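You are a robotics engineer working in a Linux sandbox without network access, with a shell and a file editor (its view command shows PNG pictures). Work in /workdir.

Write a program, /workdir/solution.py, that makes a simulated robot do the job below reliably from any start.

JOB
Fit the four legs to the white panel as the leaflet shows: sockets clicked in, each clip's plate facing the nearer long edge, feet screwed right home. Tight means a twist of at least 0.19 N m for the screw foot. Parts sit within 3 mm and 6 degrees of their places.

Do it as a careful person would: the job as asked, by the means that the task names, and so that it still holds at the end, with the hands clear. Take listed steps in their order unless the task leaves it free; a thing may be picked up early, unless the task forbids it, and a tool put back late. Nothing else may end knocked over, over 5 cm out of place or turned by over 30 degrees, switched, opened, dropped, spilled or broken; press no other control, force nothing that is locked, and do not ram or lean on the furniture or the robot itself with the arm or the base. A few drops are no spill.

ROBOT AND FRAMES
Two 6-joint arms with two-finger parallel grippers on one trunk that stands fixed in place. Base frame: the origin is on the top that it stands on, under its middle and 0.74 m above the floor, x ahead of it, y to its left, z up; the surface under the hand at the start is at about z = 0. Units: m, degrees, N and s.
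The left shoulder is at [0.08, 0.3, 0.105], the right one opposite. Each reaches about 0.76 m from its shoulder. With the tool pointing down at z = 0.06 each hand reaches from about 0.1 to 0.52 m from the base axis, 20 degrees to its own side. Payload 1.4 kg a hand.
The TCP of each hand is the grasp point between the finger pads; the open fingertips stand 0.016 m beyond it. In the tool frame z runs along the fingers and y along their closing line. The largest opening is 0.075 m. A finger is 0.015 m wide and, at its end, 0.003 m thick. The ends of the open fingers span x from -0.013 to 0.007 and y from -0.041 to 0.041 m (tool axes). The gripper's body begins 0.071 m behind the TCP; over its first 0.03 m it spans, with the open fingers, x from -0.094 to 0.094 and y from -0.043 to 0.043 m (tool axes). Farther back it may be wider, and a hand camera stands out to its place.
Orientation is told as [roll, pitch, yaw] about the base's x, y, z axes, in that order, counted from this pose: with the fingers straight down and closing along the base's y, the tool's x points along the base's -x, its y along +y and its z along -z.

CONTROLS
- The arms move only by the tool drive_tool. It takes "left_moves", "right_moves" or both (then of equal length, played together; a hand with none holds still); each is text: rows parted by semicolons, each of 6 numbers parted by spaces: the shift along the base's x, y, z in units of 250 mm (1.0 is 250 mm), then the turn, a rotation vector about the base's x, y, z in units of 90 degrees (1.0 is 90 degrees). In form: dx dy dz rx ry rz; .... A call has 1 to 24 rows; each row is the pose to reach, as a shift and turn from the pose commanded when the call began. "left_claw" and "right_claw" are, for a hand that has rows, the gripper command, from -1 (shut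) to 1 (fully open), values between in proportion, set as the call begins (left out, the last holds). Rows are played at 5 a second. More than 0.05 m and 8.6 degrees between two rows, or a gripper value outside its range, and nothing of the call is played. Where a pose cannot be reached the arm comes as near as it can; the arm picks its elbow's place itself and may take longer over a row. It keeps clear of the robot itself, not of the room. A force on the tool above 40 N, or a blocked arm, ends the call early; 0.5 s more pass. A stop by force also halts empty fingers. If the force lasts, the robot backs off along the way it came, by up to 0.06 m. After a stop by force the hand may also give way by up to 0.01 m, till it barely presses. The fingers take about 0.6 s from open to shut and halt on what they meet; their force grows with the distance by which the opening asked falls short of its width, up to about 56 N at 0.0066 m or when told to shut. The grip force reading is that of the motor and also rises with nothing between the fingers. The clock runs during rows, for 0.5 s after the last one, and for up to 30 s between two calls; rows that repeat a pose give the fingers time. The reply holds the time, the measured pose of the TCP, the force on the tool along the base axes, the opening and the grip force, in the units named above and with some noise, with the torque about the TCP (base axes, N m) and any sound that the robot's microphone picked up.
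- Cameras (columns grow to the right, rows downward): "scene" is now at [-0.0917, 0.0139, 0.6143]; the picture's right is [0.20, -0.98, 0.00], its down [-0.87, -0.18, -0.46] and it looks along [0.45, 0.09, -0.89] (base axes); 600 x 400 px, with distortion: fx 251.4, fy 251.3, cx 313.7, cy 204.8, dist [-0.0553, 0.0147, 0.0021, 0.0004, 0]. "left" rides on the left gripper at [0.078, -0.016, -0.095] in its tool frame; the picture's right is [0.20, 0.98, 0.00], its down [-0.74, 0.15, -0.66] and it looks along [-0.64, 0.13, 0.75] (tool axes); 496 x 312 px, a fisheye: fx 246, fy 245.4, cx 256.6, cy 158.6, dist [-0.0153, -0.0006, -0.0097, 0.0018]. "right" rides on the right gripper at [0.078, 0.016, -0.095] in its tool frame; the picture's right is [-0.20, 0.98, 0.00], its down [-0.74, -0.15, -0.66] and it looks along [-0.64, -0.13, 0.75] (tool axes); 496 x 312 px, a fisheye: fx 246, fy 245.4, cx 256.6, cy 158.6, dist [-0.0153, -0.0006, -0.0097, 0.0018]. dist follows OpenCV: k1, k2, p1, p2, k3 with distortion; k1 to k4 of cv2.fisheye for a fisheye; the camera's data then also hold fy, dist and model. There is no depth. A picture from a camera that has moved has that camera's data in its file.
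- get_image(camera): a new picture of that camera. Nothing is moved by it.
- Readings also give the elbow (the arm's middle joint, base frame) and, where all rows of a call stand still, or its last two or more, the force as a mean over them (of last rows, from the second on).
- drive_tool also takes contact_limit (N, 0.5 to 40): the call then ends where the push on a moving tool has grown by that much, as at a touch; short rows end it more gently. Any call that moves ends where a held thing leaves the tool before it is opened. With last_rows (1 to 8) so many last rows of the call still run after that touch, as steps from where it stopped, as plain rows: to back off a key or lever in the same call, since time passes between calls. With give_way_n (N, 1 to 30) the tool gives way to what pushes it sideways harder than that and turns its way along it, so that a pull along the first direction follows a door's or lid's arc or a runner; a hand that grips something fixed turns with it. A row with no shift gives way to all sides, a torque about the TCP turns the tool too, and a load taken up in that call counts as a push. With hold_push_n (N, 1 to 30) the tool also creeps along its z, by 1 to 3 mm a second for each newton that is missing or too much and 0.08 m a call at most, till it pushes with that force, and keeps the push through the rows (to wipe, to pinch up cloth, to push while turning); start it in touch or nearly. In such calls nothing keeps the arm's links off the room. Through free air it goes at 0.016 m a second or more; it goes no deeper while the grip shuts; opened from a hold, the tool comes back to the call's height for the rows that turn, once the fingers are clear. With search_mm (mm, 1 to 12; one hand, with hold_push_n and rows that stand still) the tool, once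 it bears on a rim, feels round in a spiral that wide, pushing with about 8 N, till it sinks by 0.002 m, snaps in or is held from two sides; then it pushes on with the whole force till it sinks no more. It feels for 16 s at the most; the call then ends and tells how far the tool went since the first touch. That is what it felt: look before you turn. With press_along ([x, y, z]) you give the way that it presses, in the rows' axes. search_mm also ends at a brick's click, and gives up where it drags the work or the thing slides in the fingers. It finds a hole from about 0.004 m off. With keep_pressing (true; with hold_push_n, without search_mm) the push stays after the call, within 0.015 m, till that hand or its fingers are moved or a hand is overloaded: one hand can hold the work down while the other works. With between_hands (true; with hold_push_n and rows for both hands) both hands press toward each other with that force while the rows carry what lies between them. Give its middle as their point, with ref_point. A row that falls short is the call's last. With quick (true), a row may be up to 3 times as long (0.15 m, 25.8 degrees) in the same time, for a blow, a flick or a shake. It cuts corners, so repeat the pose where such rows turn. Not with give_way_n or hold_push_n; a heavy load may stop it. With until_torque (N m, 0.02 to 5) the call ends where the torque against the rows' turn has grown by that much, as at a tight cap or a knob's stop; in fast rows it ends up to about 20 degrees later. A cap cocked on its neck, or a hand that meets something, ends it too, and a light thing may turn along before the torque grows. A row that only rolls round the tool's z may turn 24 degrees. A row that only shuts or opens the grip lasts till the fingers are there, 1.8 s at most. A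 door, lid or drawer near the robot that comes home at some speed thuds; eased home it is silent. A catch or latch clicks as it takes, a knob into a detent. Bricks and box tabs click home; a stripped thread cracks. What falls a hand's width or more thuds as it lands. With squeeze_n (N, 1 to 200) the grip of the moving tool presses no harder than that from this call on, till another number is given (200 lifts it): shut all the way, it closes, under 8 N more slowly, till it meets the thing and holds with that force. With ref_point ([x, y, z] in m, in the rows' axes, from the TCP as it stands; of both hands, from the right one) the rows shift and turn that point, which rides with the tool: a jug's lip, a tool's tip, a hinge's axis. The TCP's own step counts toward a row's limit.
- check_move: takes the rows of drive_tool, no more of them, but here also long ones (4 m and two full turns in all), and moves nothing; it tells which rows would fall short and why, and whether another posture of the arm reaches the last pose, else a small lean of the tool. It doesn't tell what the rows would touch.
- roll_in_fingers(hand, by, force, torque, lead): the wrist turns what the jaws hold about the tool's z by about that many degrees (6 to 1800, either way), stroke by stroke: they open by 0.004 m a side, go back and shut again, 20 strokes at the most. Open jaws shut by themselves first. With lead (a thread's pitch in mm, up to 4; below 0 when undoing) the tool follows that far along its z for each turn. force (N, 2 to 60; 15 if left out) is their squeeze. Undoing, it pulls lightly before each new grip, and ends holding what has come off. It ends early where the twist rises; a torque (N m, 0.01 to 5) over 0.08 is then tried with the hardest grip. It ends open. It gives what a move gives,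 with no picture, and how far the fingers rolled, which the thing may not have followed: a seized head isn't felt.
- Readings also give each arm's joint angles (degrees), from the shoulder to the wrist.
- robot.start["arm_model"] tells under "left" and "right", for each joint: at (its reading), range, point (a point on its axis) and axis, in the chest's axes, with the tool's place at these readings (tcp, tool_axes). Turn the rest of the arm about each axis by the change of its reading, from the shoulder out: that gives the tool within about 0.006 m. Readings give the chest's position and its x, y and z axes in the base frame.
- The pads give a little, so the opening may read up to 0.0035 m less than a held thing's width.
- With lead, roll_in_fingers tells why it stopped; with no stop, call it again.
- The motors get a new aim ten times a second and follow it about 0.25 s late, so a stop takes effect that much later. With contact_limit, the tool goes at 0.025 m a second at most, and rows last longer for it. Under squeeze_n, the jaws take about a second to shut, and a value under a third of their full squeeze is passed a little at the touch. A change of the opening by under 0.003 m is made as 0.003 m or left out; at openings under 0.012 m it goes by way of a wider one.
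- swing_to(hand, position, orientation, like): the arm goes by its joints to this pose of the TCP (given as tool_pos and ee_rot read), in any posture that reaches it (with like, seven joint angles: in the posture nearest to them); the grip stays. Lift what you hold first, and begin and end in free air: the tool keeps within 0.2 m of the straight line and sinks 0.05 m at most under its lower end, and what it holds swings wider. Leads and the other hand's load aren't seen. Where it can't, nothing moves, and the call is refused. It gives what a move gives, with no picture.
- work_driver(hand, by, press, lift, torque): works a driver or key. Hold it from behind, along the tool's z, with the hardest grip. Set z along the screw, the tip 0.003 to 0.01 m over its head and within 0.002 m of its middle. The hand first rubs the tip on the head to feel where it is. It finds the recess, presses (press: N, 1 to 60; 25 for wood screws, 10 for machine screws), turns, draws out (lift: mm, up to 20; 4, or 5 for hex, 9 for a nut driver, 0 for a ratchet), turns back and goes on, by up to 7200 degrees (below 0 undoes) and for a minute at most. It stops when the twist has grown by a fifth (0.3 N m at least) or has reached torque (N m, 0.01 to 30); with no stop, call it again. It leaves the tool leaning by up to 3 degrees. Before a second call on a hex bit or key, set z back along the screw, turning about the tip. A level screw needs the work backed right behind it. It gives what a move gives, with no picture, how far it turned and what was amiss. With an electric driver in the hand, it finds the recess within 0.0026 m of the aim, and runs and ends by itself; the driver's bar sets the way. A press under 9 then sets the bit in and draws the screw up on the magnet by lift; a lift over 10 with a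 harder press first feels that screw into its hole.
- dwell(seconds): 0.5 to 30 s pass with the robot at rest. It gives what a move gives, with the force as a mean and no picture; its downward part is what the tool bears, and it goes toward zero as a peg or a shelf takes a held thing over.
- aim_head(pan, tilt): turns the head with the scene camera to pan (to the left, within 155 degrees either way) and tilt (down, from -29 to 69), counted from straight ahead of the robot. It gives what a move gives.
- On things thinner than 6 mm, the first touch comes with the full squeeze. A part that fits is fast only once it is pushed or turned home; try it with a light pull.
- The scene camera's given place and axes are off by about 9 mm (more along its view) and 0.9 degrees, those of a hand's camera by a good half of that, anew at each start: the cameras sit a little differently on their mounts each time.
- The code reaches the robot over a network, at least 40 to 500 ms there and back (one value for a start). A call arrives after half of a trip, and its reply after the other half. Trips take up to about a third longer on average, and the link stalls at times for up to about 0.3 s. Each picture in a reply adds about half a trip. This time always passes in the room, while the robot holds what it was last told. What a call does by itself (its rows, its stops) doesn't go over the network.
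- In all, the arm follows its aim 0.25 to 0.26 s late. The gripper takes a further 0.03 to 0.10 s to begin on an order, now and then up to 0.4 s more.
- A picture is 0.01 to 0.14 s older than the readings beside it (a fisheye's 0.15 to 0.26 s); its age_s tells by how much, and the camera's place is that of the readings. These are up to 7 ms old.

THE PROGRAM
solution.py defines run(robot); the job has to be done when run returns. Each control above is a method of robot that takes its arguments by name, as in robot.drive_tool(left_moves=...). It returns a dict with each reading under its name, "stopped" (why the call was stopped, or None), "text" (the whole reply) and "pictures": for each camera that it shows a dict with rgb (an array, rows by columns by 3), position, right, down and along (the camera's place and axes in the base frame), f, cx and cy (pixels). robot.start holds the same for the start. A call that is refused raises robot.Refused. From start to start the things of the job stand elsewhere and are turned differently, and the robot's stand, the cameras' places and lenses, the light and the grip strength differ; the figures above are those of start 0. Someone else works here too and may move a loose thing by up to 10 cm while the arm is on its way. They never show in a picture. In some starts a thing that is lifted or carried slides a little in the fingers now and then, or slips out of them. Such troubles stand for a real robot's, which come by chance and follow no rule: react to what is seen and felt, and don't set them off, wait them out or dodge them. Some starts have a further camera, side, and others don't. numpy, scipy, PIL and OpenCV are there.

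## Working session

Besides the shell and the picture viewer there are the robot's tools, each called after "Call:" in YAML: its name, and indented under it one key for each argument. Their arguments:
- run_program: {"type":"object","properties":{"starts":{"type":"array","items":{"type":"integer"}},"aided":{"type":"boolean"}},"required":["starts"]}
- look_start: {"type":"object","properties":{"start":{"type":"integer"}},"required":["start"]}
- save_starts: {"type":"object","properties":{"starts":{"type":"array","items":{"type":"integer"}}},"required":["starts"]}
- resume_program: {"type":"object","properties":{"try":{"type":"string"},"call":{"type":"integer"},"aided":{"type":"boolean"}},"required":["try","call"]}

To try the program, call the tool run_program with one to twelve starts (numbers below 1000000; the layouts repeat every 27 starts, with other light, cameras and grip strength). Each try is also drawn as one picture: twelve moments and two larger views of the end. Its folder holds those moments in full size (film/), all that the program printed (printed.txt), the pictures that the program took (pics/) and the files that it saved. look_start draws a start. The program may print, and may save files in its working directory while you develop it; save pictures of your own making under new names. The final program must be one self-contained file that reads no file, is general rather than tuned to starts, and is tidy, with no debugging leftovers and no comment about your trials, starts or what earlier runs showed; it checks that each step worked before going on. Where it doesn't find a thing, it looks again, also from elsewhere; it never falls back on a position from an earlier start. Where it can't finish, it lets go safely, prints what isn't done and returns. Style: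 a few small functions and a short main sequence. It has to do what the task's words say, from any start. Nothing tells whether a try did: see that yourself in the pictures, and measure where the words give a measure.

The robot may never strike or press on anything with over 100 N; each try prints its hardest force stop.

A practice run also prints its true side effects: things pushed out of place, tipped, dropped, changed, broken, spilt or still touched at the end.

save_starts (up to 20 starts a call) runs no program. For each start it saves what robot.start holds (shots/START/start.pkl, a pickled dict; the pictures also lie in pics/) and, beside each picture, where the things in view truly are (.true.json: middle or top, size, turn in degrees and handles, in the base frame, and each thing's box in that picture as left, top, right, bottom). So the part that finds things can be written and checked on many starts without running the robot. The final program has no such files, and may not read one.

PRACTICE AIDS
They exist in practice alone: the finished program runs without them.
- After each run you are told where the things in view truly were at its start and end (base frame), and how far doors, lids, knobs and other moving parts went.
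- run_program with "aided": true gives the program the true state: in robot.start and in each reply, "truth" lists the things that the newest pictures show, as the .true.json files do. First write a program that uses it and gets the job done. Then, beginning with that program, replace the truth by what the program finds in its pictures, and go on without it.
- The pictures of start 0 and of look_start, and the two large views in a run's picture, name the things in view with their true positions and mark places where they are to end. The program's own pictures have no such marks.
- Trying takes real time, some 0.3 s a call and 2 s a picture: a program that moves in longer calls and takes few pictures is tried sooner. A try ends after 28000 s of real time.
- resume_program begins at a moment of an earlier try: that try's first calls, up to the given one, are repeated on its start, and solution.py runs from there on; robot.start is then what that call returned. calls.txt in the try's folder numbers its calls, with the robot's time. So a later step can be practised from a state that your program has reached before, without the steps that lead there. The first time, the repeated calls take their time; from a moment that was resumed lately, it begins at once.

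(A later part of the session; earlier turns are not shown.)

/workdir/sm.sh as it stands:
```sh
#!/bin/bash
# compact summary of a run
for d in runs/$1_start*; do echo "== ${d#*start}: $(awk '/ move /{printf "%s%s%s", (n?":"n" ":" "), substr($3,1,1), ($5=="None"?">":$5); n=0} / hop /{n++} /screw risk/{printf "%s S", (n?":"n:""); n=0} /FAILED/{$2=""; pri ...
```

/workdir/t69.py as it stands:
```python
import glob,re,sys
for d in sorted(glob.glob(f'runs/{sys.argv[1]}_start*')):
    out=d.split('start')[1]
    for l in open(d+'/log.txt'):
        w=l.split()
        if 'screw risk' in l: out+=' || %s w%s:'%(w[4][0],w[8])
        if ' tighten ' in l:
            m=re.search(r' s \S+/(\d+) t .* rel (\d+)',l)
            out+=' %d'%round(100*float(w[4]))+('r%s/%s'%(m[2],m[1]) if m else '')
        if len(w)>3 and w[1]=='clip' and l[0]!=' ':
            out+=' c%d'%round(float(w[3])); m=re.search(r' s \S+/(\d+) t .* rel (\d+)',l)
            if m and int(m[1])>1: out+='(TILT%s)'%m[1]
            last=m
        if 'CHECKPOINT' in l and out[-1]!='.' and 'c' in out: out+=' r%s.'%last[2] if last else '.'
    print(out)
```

Call:
run_program:
  starts: [344,345,346,347,349,339,325,328,343,324,336,348]
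  aided: true

```text
start 344: the program ran to its end; ended at 2185 s after 1810 calls; force stops 0; side effects: none; picture: runs/048_start344/film.png
truly, at the start (base frame, m): leg tube middle [0.216, 0.331, 0.048], turned -8.0 degrees; plinth clip middle [0.259, -0.095, 0.035], turned -90.0 degrees; leg tube middle [0.411, 0.411, 0.048], turned 6.0 degrees; plinth clip middle [0.259, -0.17, 0.035], turned -90.0 degrees; leg tube middle [0.335, 0.713, 0.048], turned 110.0 degrees; plinth clip middle [0.259, -0.245, 0.035], turned -90.0 degrees; leg tube middle [0.411, 0.645, 0.048], turned -113.0 degrees; plinth clip middle [0.321, -0.307, 0.035], turned 180.0 degrees; leg socket middle [0.307, 0.351, 0.033], turned 130.0 degrees; screw foot middle [0.371, -0.016, 0.019], turned 99.0 degrees; leg socket middle [0.171, 0.469, 0.02], turned -106.0 degrees; screw foot middle [0.223, -0.388, 0.019], turned -67.0 degrees; leg socket middle [0.17, 0.579, 0.02], turned 116.0 degrees; screw foot middle [0.429, -0.342, 0.019], turned 52.0 degrees; leg socket middle [0.232, 0.682, 0.021], turned -176.0 degrees; screw foot middle [0.151, -0.107, 0.019], turned -12.0 degrees
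truly, at the end (base frame, m): leg tube middle [0.265, 0.25, 0.071], turned -59.0 degrees; plinth clip middle [0.258, 0.25, 0.055], turned -84.0 degrees; leg tube middle [0.265, 0.05, 0.07], turned -48.0 degrees; plinth clip middle [0.259, 0.05, 0.055], turned -90.0 degrees; leg tube middle [0.423, -0.049, 0.028], turned 6.0 degrees; plinth clip middle [0.411, 0.251, 0.055], turned 97.0 degrees; leg tube middle [0.404, 0.25, 0.071], turned -164.0 degrees; plinth clip middle [0.371, 0.027, 0.039], turned 112.0 degrees; leg socket middle [0.265, 0.25, 0.026], turned 148.0 degrees; screw foot middle [0.372, -0.027, 0.019], turned 91.0 degrees; leg socket middle [0.405, 0.25, 0.026], turned 172.0 degrees; screw foot middle [0.223, -0.388, 0.019], turned -67.0 degrees; leg socket middle [0.265, 0.05, 0.026], turned -17.0 degrees; screw foot middle [0.431, -0.008, 0.04], turned 154.0 degrees; leg socket middle [0.405, 0.05, 0.026], turned 29.0 degrees; screw foot middle [0.265, 0.05, 0.114], turned 37.0 degrees
Not finished: the fingers missed a foot.
Leg 1 lacks: screwing home
Leg 2 lacks: foot, screwing home
Leg 4 lacks: foot, screwing home

start 345: the program ran to its end; ended at 2555 s after 2048 calls; force stops 0; side effects: none; picture: runs/048_start345/film.png
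truly, at the start (base frame, m): leg tube middle [0.419, 0.579, 0.048], turned -65.0 degrees; plinth clip middle [0.209, -0.045, 0.035], turned -90.0 degrees; leg tube middle [0.112, 0.397, 0.048], turned 84.0 degrees; plinth clip middle [0.244, -0.116, 0.038], turned -149.0 degrees; leg tube middle [0.277, 0.727, 0.048], turned -31.0 degrees; plinth clip middle [0.209, -0.195, 0.035], turned -90.0 degrees; leg tube middle [0.217, 0.763, 0.048], turned 122.0 degrees; plinth clip middle [0.291, -0.268, 0.035], turned 66.0 degrees; leg socket middle [0.364, 0.412, 0.022], turned 80.0 degrees; screw foot middle [0.19, 0.032, 0.019], turned -75.0 degrees; leg socket middle [0.215, 0.52, 0.034], turned -90.0 degrees; screw foot middle [0.377, -0.244, 0.019], turned 61.0 degrees; leg socket middle [0.215, 0.595, 0.034], turned -90.0 degrees; leg socket middle [0.151, 0.675, 0.021], turned 60.0 degrees; screw foot middle [0.104, 0.005, 0.019], turned -105.0 degrees; leaflet middle [0.584, 0.287, 0.133], turned -73.0 degrees
truly, at the end (base frame, m): leg tube middle [0.355, 0.3, 0.07], turned -48.0 degrees; plinth clip middle [0.209, 0.1, 0.055], turned -91.0 degrees; leg tube middle [0.215, 0.3, 0.07], turned 82.0 degrees; plinth clip middle [0.209, 0.3, 0.055], turned -93.0 degrees; leg tube middle [0.355, 0.1, 0.07], turned -74.0 degrees; plinth clip middle [0.362, 0.3, 0.055], turned 87.0 degrees; leg tube middle [0.215, 0.1, 0.07], turned 18.0 degrees; plinth clip middle [0.362, 0.1, 0.055], turned 87.0 degrees; leg socket middle [0.355, 0.1, 0.026], turned -2.0 degrees; screw foot middle [0.355, 0.1, 0.114], turned -54.0 degrees; leg socket middle [0.215, 0.1, 0.026], turned 143.0 degrees; screw foot middle [0.215, 0.1, 0.114], turned 137.0 degrees; leg socket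 middle [0.355, 0.3, 0.026], turned -162.0 degrees; screw foot middle [0.215, 0.3, 0.114], turned -5.0 degrees; leg socket middle [0.215, 0.3, 0.026], turned -98.0 degrees; screw foot middle [0.355, 0.3, 0.114], turned 39.0 degrees
All four legs are fitted.

start 346: the program ran to its end; ended at 2620 s after 1822 calls; force stops 0; side effects: none; picture: runs/048_start346/film.png
truly, at the start (base frame, m): leg tube middle [0.551, 0.442, 0.048], turned 93.0 degrees; plinth clip middle [0.259, 0.005, 0.035], turned -90.0 degrees; leg tube middle [0.168, 0.509, 0.048], turned 114.0 degrees; plinth clip middle [0.261, -0.069, 0.035], turned -87.0 degrees; leg tube middle [0.386, 0.436, 0.048], turned -42.0 degrees; plinth clip middle [0.278, -0.136, 0.038], turned 155.0 degrees; leg tube middle [0.564, 0.716, 0.048], turned -162.0 degrees; plinth clip middle [0.317, -0.211, 0.035], turned -82.0 degrees; leg socket middle [0.265, 0.495, 0.034], turned -90.0 degrees; screw foot middle [0.448, -0.104, 0.019], turned 22.0 degrees; leg socket middle [0.192, 0.603, 0.02], turned 168.0 degrees; screw foot middle [0.305, 0.083, 0.02], turned -27.0 degrees; leg socket middle [0.193, 0.695, 0.02], turned -127.0 degrees; screw foot middle [0.479, 0.038, 0.019], turned 141.0 degrees; leg socket middle [0.316, 0.811, 0.02], turned 119.0 degrees; screw foot middle [0.102, 0.045, 0.019], turned 33.0 degrees
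truly, at the end (base frame, m): leg tube middle [0.265, 0.15, 0.07], turned 66.0 degrees; plinth clip middle [0.259, 0.35, 0.055], turned -89.0 degrees; leg tube middle [0.405, 0.15, 0.07], turned 40.0 degrees; plinth clip middle [0.411, 0.35, 0.055], turned 89.0 degrees; leg tube middle [0.405, 0.35, 0.07], turned -51.0 degrees; plinth clip middle [0.259, 0.15, 0.055], turned -92.0 degrees; leg tube middle [0.265, 0.35, 0.07], turned -133.0 degrees; plinth clip middle [0.411, 0.15, 0.055], turned 89.0 degrees; leg socket middle [0.265, 0.35, 0.026], turned -122.0 degrees; screw foot middle [0.405, 0.15, 0.114], turned 58.0 degrees; leg socket middle [0.405, 0.35, 0.026], turned 126.0 degrees; screw foot middle [0.265, 0.35, 0.114], turned 22.0 degrees; leg socket middle [0.265, 0.15, 0.026], turned 84.0 degrees; screw foot middle [0.405, 0.35, 0.114], turned -167.0 degrees; leg socket middle [0.405, 0.15, 0.026], turned 14.0 degrees; screw foot middle [0.265, 0.15, 0.114], turned -165.0 degrees
All four legs are fitted.

start 347: the program ran to its end; ended at 2062 s after 1680 calls; force stops 0; side effects: none; picture: runs/048_start347/film.png
truly, at the start (base frame, m): leg tube middle [0.459, 0.35, 0.048], turned 72.0 degrees; plinth clip middle [0.259, -0.095, 0.035], turned -90.0 degrees; leg tube middle [0.301, 0.341, 0.048], turned -77.0 degrees; plinth clip middle [0.232, -0.161, 0.036], turned 14.0 degrees; leg tube middle [0.179, 0.303, 0.048], turned -105.0 degrees; plinth clip middle [0.259, -0.245, 0.035], turned -90.0 degrees; leg tube middle [0.499, 0.52, 0.048], turned -35.0 degrees; plinth clip middle [0.259, -0.32, 0.035], turned -90.0 degrees; screw foot middle [0.553, -0.151, 0.019], turned 28.0 degrees; leg socket middle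 [0.16, 0.502, 0.02], turned 137.0 degrees; screw foot middle [0.192, -0.021, 0.019], turned -1.0 degrees; leg socket middle [0.171, 0.592, 0.02], turned 105.0 degrees; screw foot middle [0.234, -0.402, 0.019], turned 141.0 degrees; leg socket middle [0.209, 0.688, 0.02], turned 83.0 degrees; screw foot middle [0.06, -0.122, 0.019], turned -77.0 degrees; leaflet middle [0.603, 0.223, 0.133], turned -90.0 degrees
truly, at the end (base frame, m): leg tube middle [0.404, 0.251, 0.071], turned 62.0 degrees; plinth clip middle [0.258, 0.249, 0.055], turned -83.0 degrees; leg tube middle [0.265, 0.05, 0.07], turned -91.0 degrees; plinth clip middle [0.41, 0.251, 0.056], turned 96.0 degrees; leg tube middle [0.265, 0.25, 0.071], turned -161.0 degrees; plinth clip middle [0.259, 0.05, 0.055], turned -91.0 degrees; leg tube middle [0.416, -0.031, 0.043], turned -10.0 degrees; plinth clip middle [0.397, 0.013, 0.039], turned 136.0 degrees; leg socket middle [0.404, 0.05, 0.027], turned -33.0 degrees; screw foot middle [0.406, 0.0, 0.072], turned 152.0 degrees; leg socket middle [0.265, 0.25, 0.026], turned 67.0 degrees; screw foot middle [0.265, 0.05, 0.114], turned 88.0 degrees; leg socket middle [0.405, 0.25, 0.027], turned 35.0 degrees; screw foot middle [0.234, -0.402, 0.019], turned 141.0 degrees; leg socket middle [0.265, 0.05, 0.026], turned -57.0 degrees; screw foot middle [0.06, -0.122, 0.019], turned -77.0 degrees
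Not finished: the fingers missed a foot.
Leg 1 lacks: screwing home
Leg 2 lacks: foot, screwing home
Leg 4 lacks: foot, screwing home

start 349: the program ran to its end; ended at 2694 s after 1922 calls; force stops 0; side effects: none; picture: runs/048_start349/film.png
truly, at the start (base frame, m): leg tube middle [0.544, 0.535, 0.048], turned -147.0 degrees; plinth clip middle [0.259, -0.095, 0.035], turned -90.0 degrees; leg tube middle [0.112, 0.2, 0.048], turned -71.0 degrees; plinth clip middle [0.259, -0.17, 0.035], turned -90.0 degrees; leg tube middle [0.511, 0.375, 0.048], turned -62.0 degrees; plinth clip middle [0.315, -0.241, 0.035], turned 80.0 degrees; leg tube middle [0.393, 0.316, 0.048], turned -99.0 degrees; plinth clip middle [0.257, -0.319, 0.035], turned -84.0 degrees; leg socket middle [0.19, 0.386, 0.02], turned 109.0 degrees; screw foot middle [0.408, -0.059, 0.02], turned 168.0 degrees; leg socket middle [0.159, 0.48, 0.02], turned 63.0 degrees; screw foot middle [0.422, -0.211, 0.019], turned -161.0 degrees; leg socket middle [0.198, 0.598, 0.02], turned 61.0 degrees; screw foot middle [0.118, -0.053, 0.019], turned -53.0 degrees; leg socket middle [0.237, 0.695, 0.02], turned 53.0 degrees; screw foot middle [0.155, -0.218, 0.019], turned 169.0 degrees
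truly, at the end (base frame, m): leg tube middle [0.405, 0.05, 0.071], turned -151.0 degrees; plinth clip middle [0.258, 0.25, 0.055], turned -92.0 degrees; leg tube middle [0.265, 0.25, 0.07], turned 5.0 degrees; plinth clip middle [0.259, 0.05, 0.055], turned -89.0 degrees; leg tube middle [0.405, 0.25, 0.07], turned -23.0 degrees; plinth clip middle [0.412, 0.05, 0.055], turned 89.0 degrees; leg tube middle [0.265, 0.05, 0.07], turned -140.0 degrees; plinth clip middle [0.411, 0.25, 0.055], turned 90.0 degrees; leg socket middle [0.405, 0.05, 0.026], turned 1.0 degrees; screw foot middle [0.405, 0.25, 0.114], turned -114.0 degrees; leg socket middle [0.265, 0.05, 0.026], turned -73.0 degrees; screw foot middle [0.265, 0.05, 0.114], turned -90.0 degrees; leg socket middle [0.265, 0.25, 0.026], turned -10.0 degrees; screw foot middle [0.405, 0.05, 0.114], turned 74.0 degrees; leg socket middle [0.405, 0.25, 0.026], turned -49.0 degrees; screw foot middle [0.265, 0.25, 0.114], turned -11.0 degrees
All four legs are fitted.

start 339: the program ran to its end; ended at 2155 s after 1819 calls; force stops 0; side effects: none; picture: runs/048_start339/film.png
truly, at the start (base frame, m): leg tube middle [0.242, 0.384, 0.048], turned -23.0 degrees; plinth clip middle [0.317, -0.046, 0.035], turned 116.0 degrees; leg tube middle [0.398, 0.396, 0.048], turned -36.0 degrees; plinth clip middle [0.281, -0.13, 0.035], turned -97.0 degrees; leg tube middle [0.393, 0.49, 0.048], turned -151.0 degrees; plinth clip middle [0.21, -0.153, 0.038], turned 0.0 degrees; leg tube middle [0.428, 0.623, 0.048], turned -9.0 degrees; plinth clip middle [0.209, -0.27, 0.035], turned -90.0 degrees; leg socket middle [0.15, 0.447, 0.021], turned -100.0 degrees; screw foot middle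 [0.024, -0.163, 0.019], turned -64.0 degrees; leg socket middle [0.215, 0.52, 0.034], turned -90.0 degrees; screw foot middle [-0.02, 0.123, 0.019], turned -45.0 degrees; leg socket middle [0.122, 0.573, 0.02], turned -171.0 degrees; screw foot middle [0.311, -0.348, 0.019], turned 118.0 degrees; leg socket middle [0.15, 0.701, 0.021], turned 120.0 degrees; screw foot middle [0.472, -0.216, 0.019], turned 138.0 degrees
truly, at the end (base frame, m): leg tube middle [0.215, 0.1, 0.07], turned -92.0 degrees; plinth clip middle [0.361, 0.3, 0.055], turned 90.0 degrees; leg tube middle [0.355, 0.3, 0.071], turned -4.0 degrees; plinth clip middle [0.209, 0.1, 0.055], turned -91.0 degrees; leg tube middle [0.355, 0.1, 0.07], turned -165.0 degrees; plinth clip middle [0.362, 0.1, 0.055], turned 89.0 degrees; leg tube middle [0.215, 0.3, 0.07], turned 14.0 degrees; plinth clip middle [0.209, 0.3, 0.055], turned -91.0 degrees; leg socket middle [0.215, 0.3, 0.026], turned -178.0 degrees; screw foot middle [0.215, 0.3, 0.114], turned -22.0 degrees; leg socket middle [0.215, 0.1, 0.026], turned 141.0 degrees; screw foot middle [0.355, 0.3, 0.114], turned 96.0 degrees; leg socket middle [0.355, 0.3, 0.026], turned 99.0 degrees; screw foot middle [0.355, 0.1, 0.114], turned -116.0 degrees; leg socket middle [0.355, 0.1, 0.026], turned -96.0 degrees; screw foot middle [0.215, 0.1, 0.114], turned -140.0 degrees
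All four legs are fitted.

start 325: the program ran to its end; ended at 2393 s after 1931 calls; force stops 0; side effects: none; picture: runs/048_start325/film.png
truly, at the start (base frame, m): leg tube middle [0.365, 0.413, 0.048], turned 115.0 degrees; plinth clip middle [0.209, -0.045, 0.035], turned -90.0 degrees; leg tube middle [0.036, 0.451, 0.048], turned 155.0 degrees; plinth clip middle [0.209, -0.122, 0.035], turned -95.0 degrees; leg tube middle [0.41, 0.733, 0.048], turned -107.0 degrees; plinth clip middle [0.286, -0.103, 0.035], turned 51.0 degrees; leg tube middle [0.034, 0.535, 0.048], turned -38.0 degrees; plinth clip middle [0.228, -0.202, 0.039], turned -92.0 degrees; leg socket middle [0.215, 0.445, 0.034], turned -90.0 degrees; screw foot middle [0.178, 0.029, 0.019], turned 92.0 degrees; leg socket middle [0.215, 0.52, 0.034], turned -90.0 degrees; screw foot middle [0.505, -0.023, 0.019], turned -2.0 degrees; leg socket middle [0.136, 0.652, 0.02], turned -175.0 degrees; screw foot middle [0.408, -0.22, 0.019], turned 113.0 degrees; leg socket middle [0.217, 0.75, 0.02], turned 136.0 degrees; screw foot middle [0.099, -0.091, 0.019], turned -165.0 degrees
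truly, at the end (base frame, m): leg tube middle [0.355, 0.3, 0.07], turned 106.0 degrees; plinth clip middle [0.208, 0.1, 0.055], turned -90.0 degrees; leg tube middle [0.215, 0.1, 0.07], turned 25.0 degrees; plinth clip middle [0.209, 0.3, 0.055], turned -92.0 degrees; leg tube middle [0.215, 0.3, 0.07], turned -115.0 degrees; plinth clip middle [0.361, 0.3, 0.055], turned 90.0 degrees; leg tube middle [0.355, 0.1, 0.07], turned -137.0 degrees; plinth clip middle [0.361, 0.1, 0.055], turned 89.0 degrees; leg socket middle [0.355, 0.3, 0.026], turned -155.0 degrees; screw foot middle [0.215, 0.1, 0.114], turned 142.0 degrees; leg socket middle [0.215, 0.1, 0.026], turned 150.0 degrees; screw foot middle [0.355, 0.3, 0.114], turned 30.0 degrees; leg socket middle [0.355, 0.1, 0.026], turned 56.0 degrees; screw foot middle [0.215, 0.3, 0.114], turned -59.0 degrees; leg socket middle [0.215, 0.3, 0.026], turned 90.0 degrees; screw foot middle [0.355, 0.1, 0.114], turned -68.0 degrees
All four legs are fitted.

start 328: the program ran to its end; ended at 2104 s after 1756 calls; force stops 0; side effects: none; picture: runs/048_start328/film.png
truly, at the start (base frame, m): leg tube middle [0.073, 0.478, 0.048], turned 74.0 degrees; plinth clip middle [0.277, -0.048, 0.035], turned 52.0 degrees; leg tube middle [0.366, 0.472, 0.048], turned 73.0 degrees; plinth clip middle [0.253, -0.133, 0.035], turned 2.0 degrees; leg tube middle [0.294, 0.764, 0.048], turned -115.0 degrees; plinth clip middle [0.209, -0.195, 0.035], turned -90.0 degrees; leg tube middle [0.461, 0.581, 0.048], turned -64.0 degrees; plinth clip middle [0.199, -0.262, 0.039], turned 43.0 degrees; leg socket middle [0.237, 0.375, 0.02], turned -146.0 degrees; screw foot middle [0.321, 0.029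, 0.019], turned 96.0 degrees; leg socket middle [0.215, 0.52, 0.034], turned -90.0 degrees; screw foot middle [0.107, 0.119, 0.019], turned 33.0 degrees; leg socket middle [0.387, 0.579, 0.02], turned -103.0 degrees; screw foot middle [0.45, -0.223, 0.019], turned 87.0 degrees; leg socket middle [0.215, 0.67, 0.034], turned -90.0 degrees; screw foot middle [0.258, -0.345, 0.019], turned -32.0 degrees
truly, at the end (base frame, m): leg tube middle [0.215, 0.3, 0.071], turned 41.0 degrees; plinth clip middle [0.361, 0.3, 0.055], turned 89.0 degrees; leg tube middle [0.355, 0.3, 0.07], turned 95.0 degrees; plinth clip middle [0.361, 0.1, 0.055], turned 89.0 degrees; leg tube middle [0.355, 0.1, 0.07], turned -152.0 degrees; plinth clip middle [0.208, 0.1, 0.055], turned -88.0 degrees; leg tube middle [0.215, 0.1, 0.07], turned -83.0 degrees; plinth clip middle [0.209, 0.3, 0.055], turned -91.0 degrees; leg socket middle [0.215, 0.3, 0.026], turned -146.0 degrees; screw foot middle [0.215, 0.3, 0.114], turned 163.0 degrees; leg socket middle [0.215, 0.1, 0.026], turned 162.0 degrees; screw foot middle [0.355, 0.3, 0.114], turned 115.0 degrees; leg socket middle [0.355, 0.1, 0.026], turned -151.0 degrees; screw foot middle [0.215, 0.1, 0.114], turned -162.0 degrees; leg socket middle [0.355, 0.3, 0.026], turned -171.0 degrees; screw foot middle [0.355, 0.1, 0.114], turned 112.0 degrees
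All four legs are fitted.

start 343: the program ran to its end; ended at 2351 s after 1832 calls; force stops 0; side effects: none; picture: runs/048_start343/film.png
truly, at the start (base frame, m): leg tube middle [0.447, 0.491, 0.048], turned -123.0 degrees; plinth clip middle [0.382, -0.023, 0.035], turned 115.0 degrees; leg tube middle [0.355, 0.57, 0.048], turned -90.0 degrees; plinth clip middle [0.259, -0.07, 0.035], turned -90.0 degrees; leg tube middle [0.121, 0.439, 0.048], turned 42.0 degrees; plinth clip middle [0.259, -0.145, 0.035], turned -90.0 degrees; leg tube middle [0.142, 0.578, 0.048], turned 159.0 degrees; plinth clip middle [0.333, -0.217, 0.035], turned 81.0 degrees; leg socket middle [0.207, 0.462, 0.022], turned -13.0 degrees; screw foot middle [0.089, 0.083, 0.019], turned 73.0 degrees; leg socket middle [0.265, 0.57, 0.034], turned -90.0 degrees; screw foot middle [0.11, -0.176, 0.019], turned -20.0 degrees; leg socket middle [0.265, 0.645, 0.034], turned -90.0 degrees; screw foot middle [0.467, 0.041, 0.019], turned 81.0 degrees; leg socket middle [0.274, 0.789, 0.02], turned -145.0 degrees; screw foot middle [0.164, -0.08, 0.019], turned -86.0 degrees
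truly, at the end (base frame, m): leg tube middle [0.265, 0.15, 0.071], turned 177.0 degrees; plinth clip middle [0.411, 0.35, 0.055], turned 91.0 degrees; leg tube middle [0.405, 0.35, 0.07], turned -90.0 degrees; plinth clip middle [0.259, 0.35, 0.055], turned -92.0 degrees; leg tube middle [0.265, 0.35, 0.07], turned 2.0 degrees; plinth clip middle [0.259, 0.15, 0.055], turned -91.0 degrees; leg tube middle [0.405, 0.15, 0.07], turned 104.0 degrees; plinth clip middle [0.412, 0.15, 0.055], turned 89.0 degrees; leg socket middle [0.405, 0.35, 0.026], turned -107.0 degrees; screw foot middle [0.405, 0.15, 0.114], turned -136.0 degrees; leg socket middle [0.265, 0.15, 0.026], turned 140.0 degrees; screw foot middle [0.265, 0.35, 0.114], turned 166.0 degrees; leg socket middle [0.265, 0.35, 0.026], turned -133.0 degrees; screw foot middle [0.265, 0.15, 0.114], turned 94.0 degrees; leg socket middle [0.405, 0.15, 0.026], turned 71.0 degrees; screw foot middle [0.405, 0.35, 0.114], turned 35.0 degrees
All four legs are fitted.

start 324: the program ran to its end; ended at 1270 s after 812 calls; force stops 0; side effects: none; picture: runs/048_start324/film.png
truly, at the start (base frame, m): leg tube middle [0.125, 0.189, 0.048], turned -131.0 degrees; plinth clip middle [0.259, -0.095, 0.035], turned -90.0 degrees; leg tube middle [0.393, 0.677, 0.048], turned 156.0 degrees; plinth clip middle [0.262, -0.171, 0.035], turned -80.0 degrees; leg tube middle [0.189, 0.696, 0.048], turned 146.0 degrees; plinth clip middle [0.259, -0.245, 0.035], turned -90.0 degrees; leg tube middle [0.482, 0.544, 0.048], turned 68.0 degrees; plinth clip middle [0.287, -0.333, 0.038], turned 174.0 degrees; leg socket middle [0.293, 0.329, 0.02], turned -53.0 degrees; screw foot middle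 [0.409, -0.085, 0.02], turned 80.0 degrees; screw foot middle [0.209, -0.016, 0.019], turned 143.0 degrees; leg socket middle [0.357, 0.473, 0.034], turned 44.0 degrees; screw foot middle [0.435, -0.28, 0.019], turned 100.0 degrees; leg socket middle [0.265, 0.62, 0.034], turned -90.0 degrees; screw foot middle [0.369, -0.441, 0.019], turned -101.0 degrees; leaflet middle [0.641, 0.038, 0.133], turned -105.0 degrees
truly, at the end (base frame, m): leg tube middle [0.125, 0.189, 0.048], turned -131.0 degrees; plinth clip middle [0.259, -0.095, 0.035], turned -90.0 degrees; leg tube middle [0.393, 0.677, 0.048], turned 156.0 degrees; plinth clip middle [0.262, -0.171, 0.035], turned -80.0 degrees; leg tube middle [0.189, 0.696, 0.048], turned 146.0 degrees; plinth clip middle [0.259, -0.245, 0.035], turned -90.0 degrees; leg tube middle [0.482, 0.544, 0.048], turned 68.0 degrees; plinth clip middle [0.287, -0.333, 0.038], turned 174.0 degrees; leg socket middle [0.293, 0.329, 0.02], turned -53.0 degrees; screw foot middle [0.409, -0.085, 0.02], turned 80.0 degrees; leg socket middle [0.405, 0.25, 0.026], turned 88.0 degrees; screw foot middle [0.209, -0.016, 0.019], turned 143.0 degrees; leg socket middle [0.265, 0.25, 0.026], turned 0.0 degrees; screw foot middle [0.435, -0.28, 0.019], turned 100.0 degrees; leg socket middle [0.265, 0.05, 0.026], turned 167.0 degrees; screw foot middle [0.369, -0.441, 0.019], turned -101.0 degrees
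Not finished: no socket can be got to its place.
Leg 1 lacks: socket, tube, clip, foot, screwing home
Leg 2 lacks: tube, clip, foot, screwing home
Leg 3 lacks: tube, clip, foot, screwing home
Leg 4 lacks: tube, clip, foot, screwing home

start 336: the program ran to its end; ended at 2769 s after 2120 calls; force stops 0; side effects: none; picture: runs/048_start336/film.png
truly, at the start (base frame, m): leg tube middle [0.449, 0.416, 0.048], turned -33.0 degrees; plinth clip middle [0.259, 0.005, 0.035], turned -90.0 degrees; plinth clip middle [0.286, -0.074, 0.039], turned -51.0 degrees; leg tube middle [0.201, 0.629, 0.048], turned 20.0 degrees; plinth clip middle [0.365, -0.084, 0.035], turned 99.0 degrees; leg tube middle [0.014, 0.474, 0.048], turned -21.0 degrees; plinth clip middle [0.259, -0.22, 0.035], turned -90.0 degrees; leg socket middle [0.265, 0.495, 0.034], turned -90.0 degrees; screw foot middle [0.142, 0.07, 0.019], turned 170.0 degrees; leg socket middle [0.414, 0.542, 0.022], turned 130.0 degrees; screw foot middle [0.437, 0.036, 0.019], turned 38.0 degrees; leg socket middle [0.265, 0.645, 0.034], turned -90.0 degrees; screw foot middle [0.172, -0.235, 0.019], turned -4.0 degrees; leg socket middle [0.363, 0.727, 0.034], turned 23.0 degrees; screw foot middle [0.402, -0.272, 0.02], turned 138.0 degrees; leaflet middle [0.608, 0.209, 0.133], turned -84.0 degrees
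truly, at the end (base frame, m): leg tube middle [0.265, 0.15, 0.07], turned -23.0 degrees; plinth clip middle [0.259, 0.35, 0.055], turned -92.0 degrees; leg tube middle [0.265, 0.35, 0.07], turned -97.0 degrees; plinth clip middle [0.259, 0.15, 0.055], turned -91.0 degrees; leg tube middle [0.405, 0.35, 0.07], turned 16.0 degrees; plinth clip middle [0.412, 0.35, 0.055], turned 91.0 degrees; leg tube middle [0.405, 0.15, 0.071], turned -122.0 degrees; plinth clip middle [0.412, 0.15, 0.055], turned 92.0 degrees; leg socket middle [0.265, 0.35, 0.026], turned -149.0 degrees; screw foot middle [0.405, 0.35, 0.114], turned -72.0 degrees; leg socket middle [0.405, 0.15, 0.026], turned 81.0 degrees; screw foot middle [0.405, 0.15, 0.114], turned 96.0 degrees; leg socket middle [0.265, 0.15, 0.026], turned 176.0 degrees; screw foot middle [0.265, 0.35, 0.114], turned 69.0 degrees; leg socket middle [0.405, 0.35, 0.026], turned -28.0 degrees; screw foot middle [0.265, 0.15, 0.114], turned -114.0 degrees
All four legs are fitted.

start 348: the program ran to its end; ended at 2610 s after 2078 calls; force stops 0; side effects: none; picture: runs/048_start348/film.png
truly, at the start (base frame, m): leg tube middle [0.527, 0.322, 0.048], turned 89.0 degrees; plinth clip middle [0.26, -0.147, 0.035], turned -95.0 degrees; leg tube middle [0.121, 0.159, 0.048], turned 11.0 degrees; plinth clip middle [0.259, -0.22, 0.035], turned -90.0 degrees; leg tube middle [0.181, 0.652, 0.048], turned -176.0 degrees; plinth clip middle [0.328, -0.259, 0.035], turned -177.0 degrees; leg tube middle [0.087, 0.516, 0.048], turned 100.0 degrees; plinth clip middle [0.283, -0.395, 0.037], turned 177.0 degrees; leg socket middle [0.166, 0.332, 0.02], turned -84.0 degrees; screw foot middle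 [0.138, 0.026, 0.019], turned -53.0 degrees; leg socket middle [0.165, 0.451, 0.02], turned 168.0 degrees; screw foot middle [0.427, -0.068, 0.019], turned 48.0 degrees; leg socket middle [0.265, 0.495, 0.034], turned -90.0 degrees; screw foot middle [0.286, -0.468, 0.019], turned -158.0 degrees; leg socket middle [0.415, 0.516, 0.022], turned 101.0 degrees; screw foot middle [0.413, -0.386, 0.02], turned 91.0 degrees
truly, at the end (base frame, m): leg tube middle [0.265, 0.199, 0.071], turned 54.0 degrees; plinth clip middle [0.26, 0.198, 0.055], turned -83.0 degrees; leg tube middle [0.361, 0.016, 0.038], turned -47.0 degrees; plinth clip middle [0.259, 0.0, 0.055], turned -89.0 degrees; leg tube middle [0.405, 0.2, 0.07], turned 90.0 degrees; plinth clip middle [0.396, -0.004, 0.057], turned 116.0 degrees; leg tube middle [0.265, 0.0, 0.071], turned 5.0 degrees; plinth clip middle [0.411, 0.2, 0.055], turned 89.0 degrees; leg socket middle [0.265, 0.0, 0.026], turned -124.0 degrees; screw foot middle [0.405, 0.2, 0.114], turned 2.0 degrees; leg socket middle [0.405, 0.2, 0.026], turned 59.0 degrees; screw foot middle [0.326, -0.011, 0.042], turned -47.0 degrees; leg socket middle [0.265, 0.2, 0.026], turned -163.0 degrees; screw foot middle [0.265, 0.0, 0.114], turned -13.0 degrees; leg socket middle [0.404, 0.001, 0.028], turned 71.0 degrees; screw foot middle [0.444, -0.455, 0.019], turned -8.0 degrees
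Not finished: the fingers missed a foot.
Leg 1 lacks: screwing home
Leg 4 lacks: foot, screwing home
```

```bash
cd /workdir; ./sm.sh 048 | cut -c1-420; python t69.py 048
```

```text
== 324:  s3:1 s2:1 s1:1 s0 [322  a socket is no longer where it was] s0 [428  a socket is no longer where it was] [514  no socket can be got to its place] s0 [618  a socket is no longer where it was] [710  no socket can be got to its place] [806  no socket can be got to its place]
== 325:  s2:1 s1:1 s0:1 s3:1 t1:1 t0:1 t2:1 t3:10 c1:2 c2:1 c> c0:1 c> c3:2 f0:1 S f2:1 S f1:1 S f> f3:1 S
== 328:  s2:1 s1:1 s0:2 s3:1 t1:1 t0:1 t2:1 t3:1 c1:1 c0:1 c2:1 c> c3:1 f2:1 S f1:1 S f0:1 S f> [1454  the fingers missed a foot] f3:1 S
== 336:  s3:1 s2:1 s1:1 s0 !340 !357 !416:9 t1:1 t2:1 t0:2 t3:1 c3:1 c1:15 c2:1 c> c0:1 f1:1 S f0:1 S f2:1 S f> f3:1 S [1959  a foot does not come tight] S
== 339:  s2:1 s1:1 s0:1 s3:1 t1:1 t0:1 t2:1 t3:1 c2:1 c1:1 c0:3 c> c3:1 f2:1 S f0:1 S f1:1 S f> f3:2 S
== 343:  s3:1 s2:1 s1:1 s0:1 t1:1 t0:1 t2:1 t3:1 c3:1 c1:1 c2:1 c0:12 f1:1 S f2:1 S f0:1 S f> f3:1 S
== 344:  s3:1 s2:1 s1:1 s0:1 t2:1 t1:1 t0:1 t3:1 c3:1 c2:3 c> c1:1 c> c0:9 f2:1 S f0:1 S [1391  the fingers missed a foot] !1398 [1399  the left arm was stopped on its way] S [1495  the fingers missed a foot] S [1599  the fingers missed a foot] S [1700  the fingers missed a foot] S [1804  the fingers missed a foot]
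== 345:  s2:1 s1:1 s3:1 s0 !352:11 t1:1 t0:1 t2:1 t3:2 c2 [762  a clip is no longer where it was] c2:4 c3:1 c0:1 c> c1:1 f2:1 S f1:1 S f0:1 S f> f3:1 S
== 346:  s3:1 s2:1 s1:1 s0:1 t1:1 t0:1 t2:1 t3:1 c3:1 c2:1 c1:1 c> c0:1 f1:1 S f0:1 S f2:1 S f> f3:1 S
== 347:  s3:1 s2:1 s1:1 s0:1 t2:1 t1:2 t0:1 t3:1 c3:1 c2:6 c1:1 c> c0:2 f2:1 S f0:1 S THUD1256 [1260  the fingers missed a foot] !1267 [1268  the left arm was stopped on its way] S [1365  the fingers missed a foot] S [1470  the fingers missed a foot] S [1571  the fingers missed a foot] S [1674  the fingers missed a foot]
== 348:  s3:1 s1:1 s2:1 s0:1 t1:1 t2:1 t3:1 t0:1 c2:2 c3:4 c0:1 c> c1:1 f2:1 S f1:1 S f0 [1304  a foot is no longer where it was] f0:1 S !1539 [1540  the hand was stopped while it turned a foot] S !1634 [1635  the hand was stopped while it turned a foot] S !1741 [1742  the hand was stopped while it turned a foot] S !1844 [1845  the hand was stopped while it turned a foot] S !1968 [1969  the hand was stopped while it 
== 349:  s3:1 s2:1 s1:1 s0:1 t2:1 t1:1 t0:1 t3:1 c3:1 c2:14 c0:2 c> c1:1 f1:1 S f2:1 S f0:1 S !1573 [1574  the hand was stopped while it turned a foot] S f> f3:1 S
324
325 || l w0: 19r76/2 19r70/1 24r70/2 c-13 c-13 c-4 c0 r69. || l w0: 20r120/1 25r116/1 c1 r117. || l w0: 20r289/1 23r284/1 23r283/1 c-8 c-8 c-1 r284. || l w60: 20r60/2 22r56/1 23r56/2 c-12 c-1 r56.
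328 || l w0: 19r286/1 27r282/1 c2 r281. || l w0: 24r24/2 25r19/1 c-3 c-1 r20. || l w0: 21r267/1 25r263/1 c0 r264. || l w60: 20r127/2 25r123/2 c-8 c-1 r122.
336 || l w0: 22r276/1 25r272/1 c1 r272. || l w0: 18r221/1 24r217/1 c2 r218. || l w0: 19r273/2 25r269/1 c-3 c-2 r269. || l w-30: 18r172/2 20r166/2 20r165/2 22r165/2 r269. || l w-30: 23r166/2 24r166/2 c-32 c-1 r166.
339 || l w0: 18r318/1 24r313/1 25r313/1 c-12 c-8 c-2 r312. || l w0: 23r51/1 26r49/1 c0 r49. || l w0: 24r102/1 25r101/1 c0 r100. || l w60: 16r331/2 19r328/2 19r324/2 22r324/2 c-68 c-44 c-12 c-3 c0 r324.
343 || l w0: 21r130/1 23r124/1 25r124/1 c-10 c-9 c-6 c-5 c0 r125. || l w0: 19r281/1 23r277/1 24r277/1 c-10 c-5 c-1 r277. || l w0: 22r125/2 25r121/1 c-1 r120. || l w0: 21r169/2 25r164/2 c-4 c-1 r164.
344 || l w0: 23r90/1 24r86/1 25r85/1 c-5 c-5 c-1 r85. || l w0: 21r89/1 r85. || l w0: r85. || l w0: r85. || l w0: r85. || l w0:
345 || l w0: 18r127/1 21r119/1 24r119/1 c-8 c-7 c-1 r119. || l w0: 25r91/2 24r87/1 c-2 r87. || l w0: 25r24/1 25r20/1 c-1 r20. || l w-60: 22r278/2 24r273/2 c-6 c-6 c-2 r273.
346 || l w0: 18r249/1 20r245/1 23r244/1 c-10 c-1 r244. || l w0: 22r22/1 24r17/1 23r18/1 c-8 c0 r18. || l w0: 19r137/2 22r130/2 23r129/2 c-23 c-13 c-2 r129. || l w0: 18r161/2 24r155/3 c12 c13 c3 c1 r155.
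347 || l w0: 22r184/2 24r179/1 c-2 r179. || l w0: 14r161/2 r179. || l w0: r179. || l w0: r179. || l w0: r179. || l w0:
348 || r w0: 18r346/1 25r342/1 c2 r342. || l w0: 19r277/1 21r272/1 23r272/1 c-9 c-1 r272. || r w0: r272. || r w0: r272. || r w0: r272. || r w0: r272. || r w0: 7r356/1 r272. || r w0:
349 || l w0: 21r275/2 25r270/2 c-4 c-1 r269. || l w0: 19r56/1 23r49/1 26r49/1 c-6 c-4 c0 r50. || l w0: r50. || l w0: 26r225/2 c0 r225. || l w0: 18r348/1 25r343/1 c-2 r344.
```

```bash
cd /workdir; for s in 344 347 348; do echo == $s; grep -v " stroke \|site\|^ " runs/048_start$s/log.txt | grep -B8 -m1 "missed a foot" | cut -c1-240; done
```

```text
== 344
1253   mouth 0.5919 [ 3.8 -1.   0.5]
1265    hop [ 3.9 -0.9] True [  3.   -0.9 -12.7] [ 0.   0.4 -0.6]
1268   seated [-1.5 -0.2  0.5] [1.6 1.8 2.8]
1276   fitted 0.611 [ 1.6 -0.8  1.2] [-0.5  1.8  0. ] [0.408 0.052 0.125] tilt 2 | ok off [0 2 1] tilt 1 yaw 100
1277 CHECKPOINT
1277 screw risk 1.424 left half 60 way 0 lean 25 [-37.  19.  80.  54.  -0.   5.]
1384    tighten 0.25 34.85 0.2057 [0.07 0.11 0.17 0.13 0.11 0.25 0.17 0.25 0.2  0.22 0.14] [-3.6  1.4  3. ] [-0.5 -0.5 -1.3] c -3/2 f -180/7 s 29/1 t 91/7 z 0.115 rel 89
1385    pressed [ 9.9 -1.   0.9]
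1391 FAILED the fingers missed a foot
== 347
1138    hop [ 1.8 -0.3] True [ 1.5 -1.5 -9.4] [2.8 2.8 1.8]
1141   seated [-0.2  0.  -0.6] [-0.1 -0.1  2. ]
1149   fitted 0.6004 [ 1.4 -0.3  2.5] [-0.3  0.3 -0. ] [0.408 0.064 0.126] tilt 0 | ok off [ 2 15  2] tilt 1 yaw 58
1150 CHECKPOINT
1150 screw risk 1.315 left half 60 way 0 lean 25 [-38.  18.  81.  53.  -5.  -4.]
1253    tighten 0.25 42 0.1352 [0.06 0.09 0.13 0.13 0.18 0.16 0.14 0.12 0.09 0.18 0.12] [-2.6  0.2  6.2] [ 2.2  1.9 -2.4] c -5/4 f 136/8 s -33/2 t -25/8 z 0.115 rel 161
1254    pressed [ 8.7 -0.7  0.9]
1256 !! drive_tool  heard: thud
1260 FAILED the fingers missed a foot
== 348
1941 screw risk 1.463 right half 60 way 0 lean 25 [42. 25. 71. 56.  0. -0.]
1964    tighten 0.25 42 0.07011 [0.11 0.05 0.04 0.1  0.07 0.08 0.05 0.05 0.1  0.07 0.08] [-2.2 -1.5  8.1] [-13.3   8.7  -3. ] c 2/1 f 62/5 s 71/1 t 66/5 z 0.115 rel 356
1965    pressed [9.8 1.9 0.7]
1968 !! drive_tool  right hand out of reach, approached as far as the arm can: row 11 (row 11: joint 4 at its end (1 is at the shoulder); short by 0.001 m and 4.0 degrees
1969 FAILED the hand was stopped while it turned a foot
2062 survey
2063 CHECKPOINT
2063 screw risk 1.463 right half 60 way 0 lean 25 [42. 25. 71. 56.  0. -0.]
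2072 FAILED the fingers missed a foot
```

```bash
cd /workdir; cat tr.py; python tr.py 048_start344 1366 1392; python tr.py 048_start347 1236 1260
```

```text
import numpy as np, sys
np.set_printoptions(precision=2,suppress=True,linewidth=220,formatter={'float':lambda x:'%6.2f'%x})
T=np.loadtxt(f'runs/{sys.argv[1]}/trace.txt'); a,b=int(sys.argv[2]),int(sys.argv[3])
for p,r in zip(T,T[1:]):
    if a<=r[0]<=b: print(int(r[0]),int(r[2]),'dq',r[11:17]-p[11:17],'lead',r[5:11]-r[11:17],'F',r[17:20].round().astype(int),'p',' '.join('%.1f'%x for x in r[23:26]*1000),'S'*int(r[3]))
1366 1 dq [  0.03   0.11  -0.16   0.82  -0.13   0.33] lead [ -0.12   0.84  -0.52   0.27  -0.48   0.06] F [0 0 1] p 403.3 58.6 134.1 
1367 12 dq [ -5.77  -9.24  13.74 -18.76 -31.39 -83.99] lead [ -0.32   0.40  -0.42   0.00  -0.18  -0.23] F [-1  2 -1] p 401.8 57.8 136.9 
1368 1 dq [ -0.44   0.33  -1.00   0.33  -0.21  -0.34] lead [ -0.35   0.46   0.17  -0.33  -0.19  -0.17] F [1 0 0] p 402.2 53.8 139.8 
1369 1 dq [ -0.08   0.02   0.31  -0.22  -0.07   0.36] lead [ -0.27   0.52   0.56  -0.42  -0.12  -0.12] F [-1  1  1] p 401.9 53.9 138.3 
1370 1 dq [ -0.02  -0.07   0.41  -0.32  -0.05  -0.11] lead [ -0.25   0.59   0.15  -0.09  -0.07  -0.01] F [0 0 1] p 401.7 54.1 136.7 
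1371 7 dq [  0.12   0.54   0.46   0.70   0.65   0.05] lead [  0.02   7.11   5.24   8.80   1.19  -0.19] F [ 1  0 23] p 397.5 55.3 129.9 
1372 14 dq [  2.46   7.67 -10.98   7.93   3.14   0.73] lead [  1.72   9.96   4.61  -1.04  -4.05   1.27] F [-8  1 30] p 411.3 55.6 126.0 
1373 1 dq [  0.41  -0.08   0.17  -0.34   1.68   3.22] lead [  1.63  10.12   5.36  -0.85  -4.45   2.20] F [-6 -1 31] p 411.6 56.0 125.8 
1374 1 dq [  0.28   0.04   0.06  -0.19   1.48   3.46] lead [  1.67  10.05   5.92  -0.87  -4.64   2.88] F [-6 -1 33] p 411.8 56.3 125.5 
1375 1 dq [  0.47  -0.39   0.63  -0.67   2.00   3.93] lead [  1.54  10.13   5.50  -0.62  -5.30   3.06] F [-6 -1 34] p 412.1 56.9 125.6 
1376 1 dq [  0.40  -0.10   0.20  -0.26   1.78   3.75] lead [  1.48   9.97   5.32  -0.71  -5.72   3.40] F [-6 -2 30] p 412.5 57.5 125.6 
1377 1 dq [  0.36  -0.13   0.29  -0.28   1.79   3.71] lead [  1.45  10.45   5.27  -0.21  -6.24   3.81] F [-5  0 35] p 412.7 57.8 125.4 
1378 1 dq [  0.28   0.18  -0.27   0.22   1.71   4.02] lead [  1.51   9.97   5.10  -0.73  -6.51   3.88] F [-8 -1 32] p 413.1 57.8 125.5 
1379 1 dq [  0.46   0.12  -0.18   0.26   1.97   3.91] lead [  1.37   9.98   4.94  -0.89  -7.13   4.08] F [-9  0 30] p 413.5 58.4 125.6 
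1380 1 dq [  0.29   0.37  -0.49   0.55   1.75   3.96] lead [  1.40  10.19   5.16  -0.93  -7.67   4.26] F [-9  0 32] p 413.8 58.4 125.4 
1381 1 dq [  0.38   0.05   0.04   0.15   1.71   3.67] lead [  1.34  10.44   4.45  -0.77  -8.05   4.74] F [-9  0 31] p 414.1 58.8 125.2 
1382 1 dq [  0.33   0.50  -0.74   0.87   1.75   4.06] lead [  1.31  10.62   4.55  -0.98  -8.64   4.87] F [-9  0 32] p 414.5 59.0 125.0 
1383 1 dq [  0.29  -0.50  -1.63   1.06   2.00   2.82] lead [  1.31  11.66   5.21  -1.45  -9.41   6.25] F [-4  1  3] p 415.1 56.6 136.4 
1385 9 dq [ -2.27  -6.12   8.77  -5.78  -2.13   0.24] lead [ -0.44   8.65  10.44   9.12  -3.73   2.33] F [10 -1  1] p 400.8 55.3 138.5 
1386 9 dq [ -1.49  -4.25  -7.59  -0.34   6.22  -3.74] lead [  1.24   3.50  10.54  -1.57  -7.81   5.88] F [-2  1 -2] p 395.5 20.5 214.0 
1387 1 dq [  0.10  -0.41   0.00  -0.45   0.09  -0.01] lead [  1.14   3.92  10.54  -1.13  -7.90   5.88] F [1 0 0] p 396.0 19.8 217.8 
1388 7 dq [ -9.31  -3.62   3.04  -4.87 -33.85 -41.14] lead [  6.66   6.26   8.09   1.64   6.46   3.22] F [-1  0 -1] p 397.2 13.6 232.8 
1389 3 dq [  6.46   0.91  11.50   2.47   8.37  -0.20] lead [  6.71  11.59   4.70   0.80   4.49   6.58] F [ 0 -1  1] p 380.4 57.3 153.7 
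1390 2 dq [  0.89   5.43  -5.53  -3.00  -5.09   5.76] lead [  6.16  11.52   1.83   2.01   3.04   4.18] F [-2  1 -1] p 422.6 56.8 150.9 
1391 1 dq [  0.07   0.01  -0.08  -0.14  -0.02   0.09] lead [  6.10  11.51   1.91   2.15   3.06   4.10] F [-2  1 -2] p 423.6 56.8 151.4 
1392 11 dq [ -6.20  -4.07  -8.45  -1.79  -5.59  -2.09] lead [  6.20   4.07   8.45   1.79   5.59   2.09] F [1 0 1] p 422.4 15.6 237.9 
1236 1 dq [  0.03  -0.03   0.05   0.43   0.03   0.10] lead [  0.12   0.80  -0.02   0.64  -0.24  -0.03] F [ 0 -1  2] p 404.3 68.2 135.9 
1237 12 dq [ -6.27  -5.39   7.89 -10.23 -33.20 -83.30] lead [ -0.09   0.79  -0.97   0.39  -0.17  -0.22] F [-2  2 -1] p 400.0 67.5 137.1 
1238 1 dq [ -0.31   0.52  -0.51  -0.05  -0.13  -0.17] lead [ -0.04   1.06  -1.41   0.82  -0.26  -0.32] F [-1  2 -1] p 400.8 64.5 136.3 
1239 1 dq [ -0.10   0.30  -0.54   0.47  -0.22  -0.23] lead [  0.05   0.76  -0.88   0.34  -0.05  -0.09] F [-1  2  0] p 401.1 64.0 136.7 
1240 7 dq [ -0.02   0.49   0.98   0.20   0.78  -0.04] lead [  0.26   6.91   4.85   8.29   1.93   0.22] F [-1  0 22] p 396.6 64.9 128.0 
1241 14 dq [  2.81   7.56 -10.99   7.70   3.44   1.30] lead [  1.41   9.71   4.87  -1.94  -3.28   0.41] F [-8  0 32] p 411.5 65.3 125.2 
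1242 1 dq [  0.41  -0.08   0.18  -0.51   1.55   3.06] lead [  1.30   9.32   5.71  -2.13  -3.62   1.55] F [-7  1 32] p 412.1 65.7 125.0 
1243 1 dq [  0.39  -0.34   0.62  -0.86   1.74   3.98] lead [  1.23   9.30   5.97  -1.84  -4.10   1.75] F [-7  0 32] p 412.4 66.2 124.8 
1244 1 dq [  0.23  -0.42   0.70  -0.83   1.41   3.63] lead [  1.32   9.43   6.00  -1.48  -4.23   2.28] F [-7 -1 30] p 412.3 66.5 124.7 
1245 1 dq [  0.29  -0.25   0.49  -0.62   1.62   3.75] lead [  1.36   9.86   6.36  -0.90  -4.58   2.69] F [-8  0 32] p 412.3 66.7 124.3 
1246 1 dq [  0.41  -0.41   0.71  -0.79   1.86   3.85] lead [  1.28  10.11   6.05  -0.39  -5.14   2.97] F [-7  0 34] p 412.5 67.2 124.2 
1247 1 dq [  0.34  -0.40   0.63  -0.66   1.67   3.76] lead [  1.28  10.16   5.47  -0.17  -5.46   3.31] F [-7 -1 32] p 412.6 67.7 124.3 
1248 1 dq [  0.42   0.03   0.00  -0.03   1.84   3.82] lead [  1.20  10.09   5.54  -0.27  -5.97   3.60] F [-8  0 31] p 413.0 68.4 124.4 
1249 1 dq [  0.65  -1.07  -0.87   0.32   2.52   3.44] lead [  0.88  11.42   6.48  -0.44  -7.21   4.29] F [-5  2  1] p 414.2 67.6 136.3 
1250 1 dq [  0.51   0.41  -0.46   0.61   2.10   3.80] lead [  0.70  13.02   8.08   0.63  -8.58   4.73] F [-1  0  7] p 414.2 68.3 135.8 
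1251 1 dq [  0.82   0.87  -1.21   1.09   2.54   4.04] lead [  0.21  12.39   8.92  -0.30  -9.90   4.82] F [0 0 8] p 415.8 69.5 135.6 
1252 1 dq [  0.69   1.16  -1.68   1.58   2.36   4.18] lead [ -0.16  11.55  10.08  -1.64 -11.07   4.79] F [-3  0  6] p 417.2 70.3 135.4 
1254 8 dq [ -2.42  -6.85   9.09  -3.90  -2.87  -0.25] lead [ -1.81   7.71  12.57   5.68  -3.93   1.55] F [ 9 -1  1] p 394.9 74.6 138.6 
1255 9 dq [ -0.90  -2.97  -9.25  -2.76   6.34  -2.96] lead [ -0.50   1.32  13.93  -3.11  -9.28   4.73] F [ 2 -2  1] p 408.3 33.9 216.4 
1256 1 dq [  0.02  -0.01   0.08  -0.08   0.39   0.10] lead [ -0.52   1.32  13.86  -3.03  -9.67   4.63] F [ 1  0 -1] p 407.7 33.0 216.5 
1257 7 dq [ -9.05  -2.63   1.51  -2.55 -33.63 -40.97] lead [  4.71   4.88   9.55   2.06   4.50   1.69] F [-1  3 -2] p 411.0 26.9 231.3 
1258 3 dq [  3.94   0.08  11.54   4.69   5.05  -0.60] lead [  5.34   9.67   7.58  -0.59   3.91   3.93] F [-1  1 -1] p 379.4 69.9 155.9 
1259 2 dq [  1.39   4.50  -5.74  -5.50  -3.59   3.79] lead [  4.86   9.98   3.46   2.29   2.91   2.39] F [-2  1 -2] p 427.9 61.3 163.6 
1260 1 dq [  0.13   0.43  -0.68   0.07  -0.11   0.16] lead [  4.73   9.56   4.14   2.22   3.02   2.23] F [0 1 0] p 430.7 61.0 164.3 
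```

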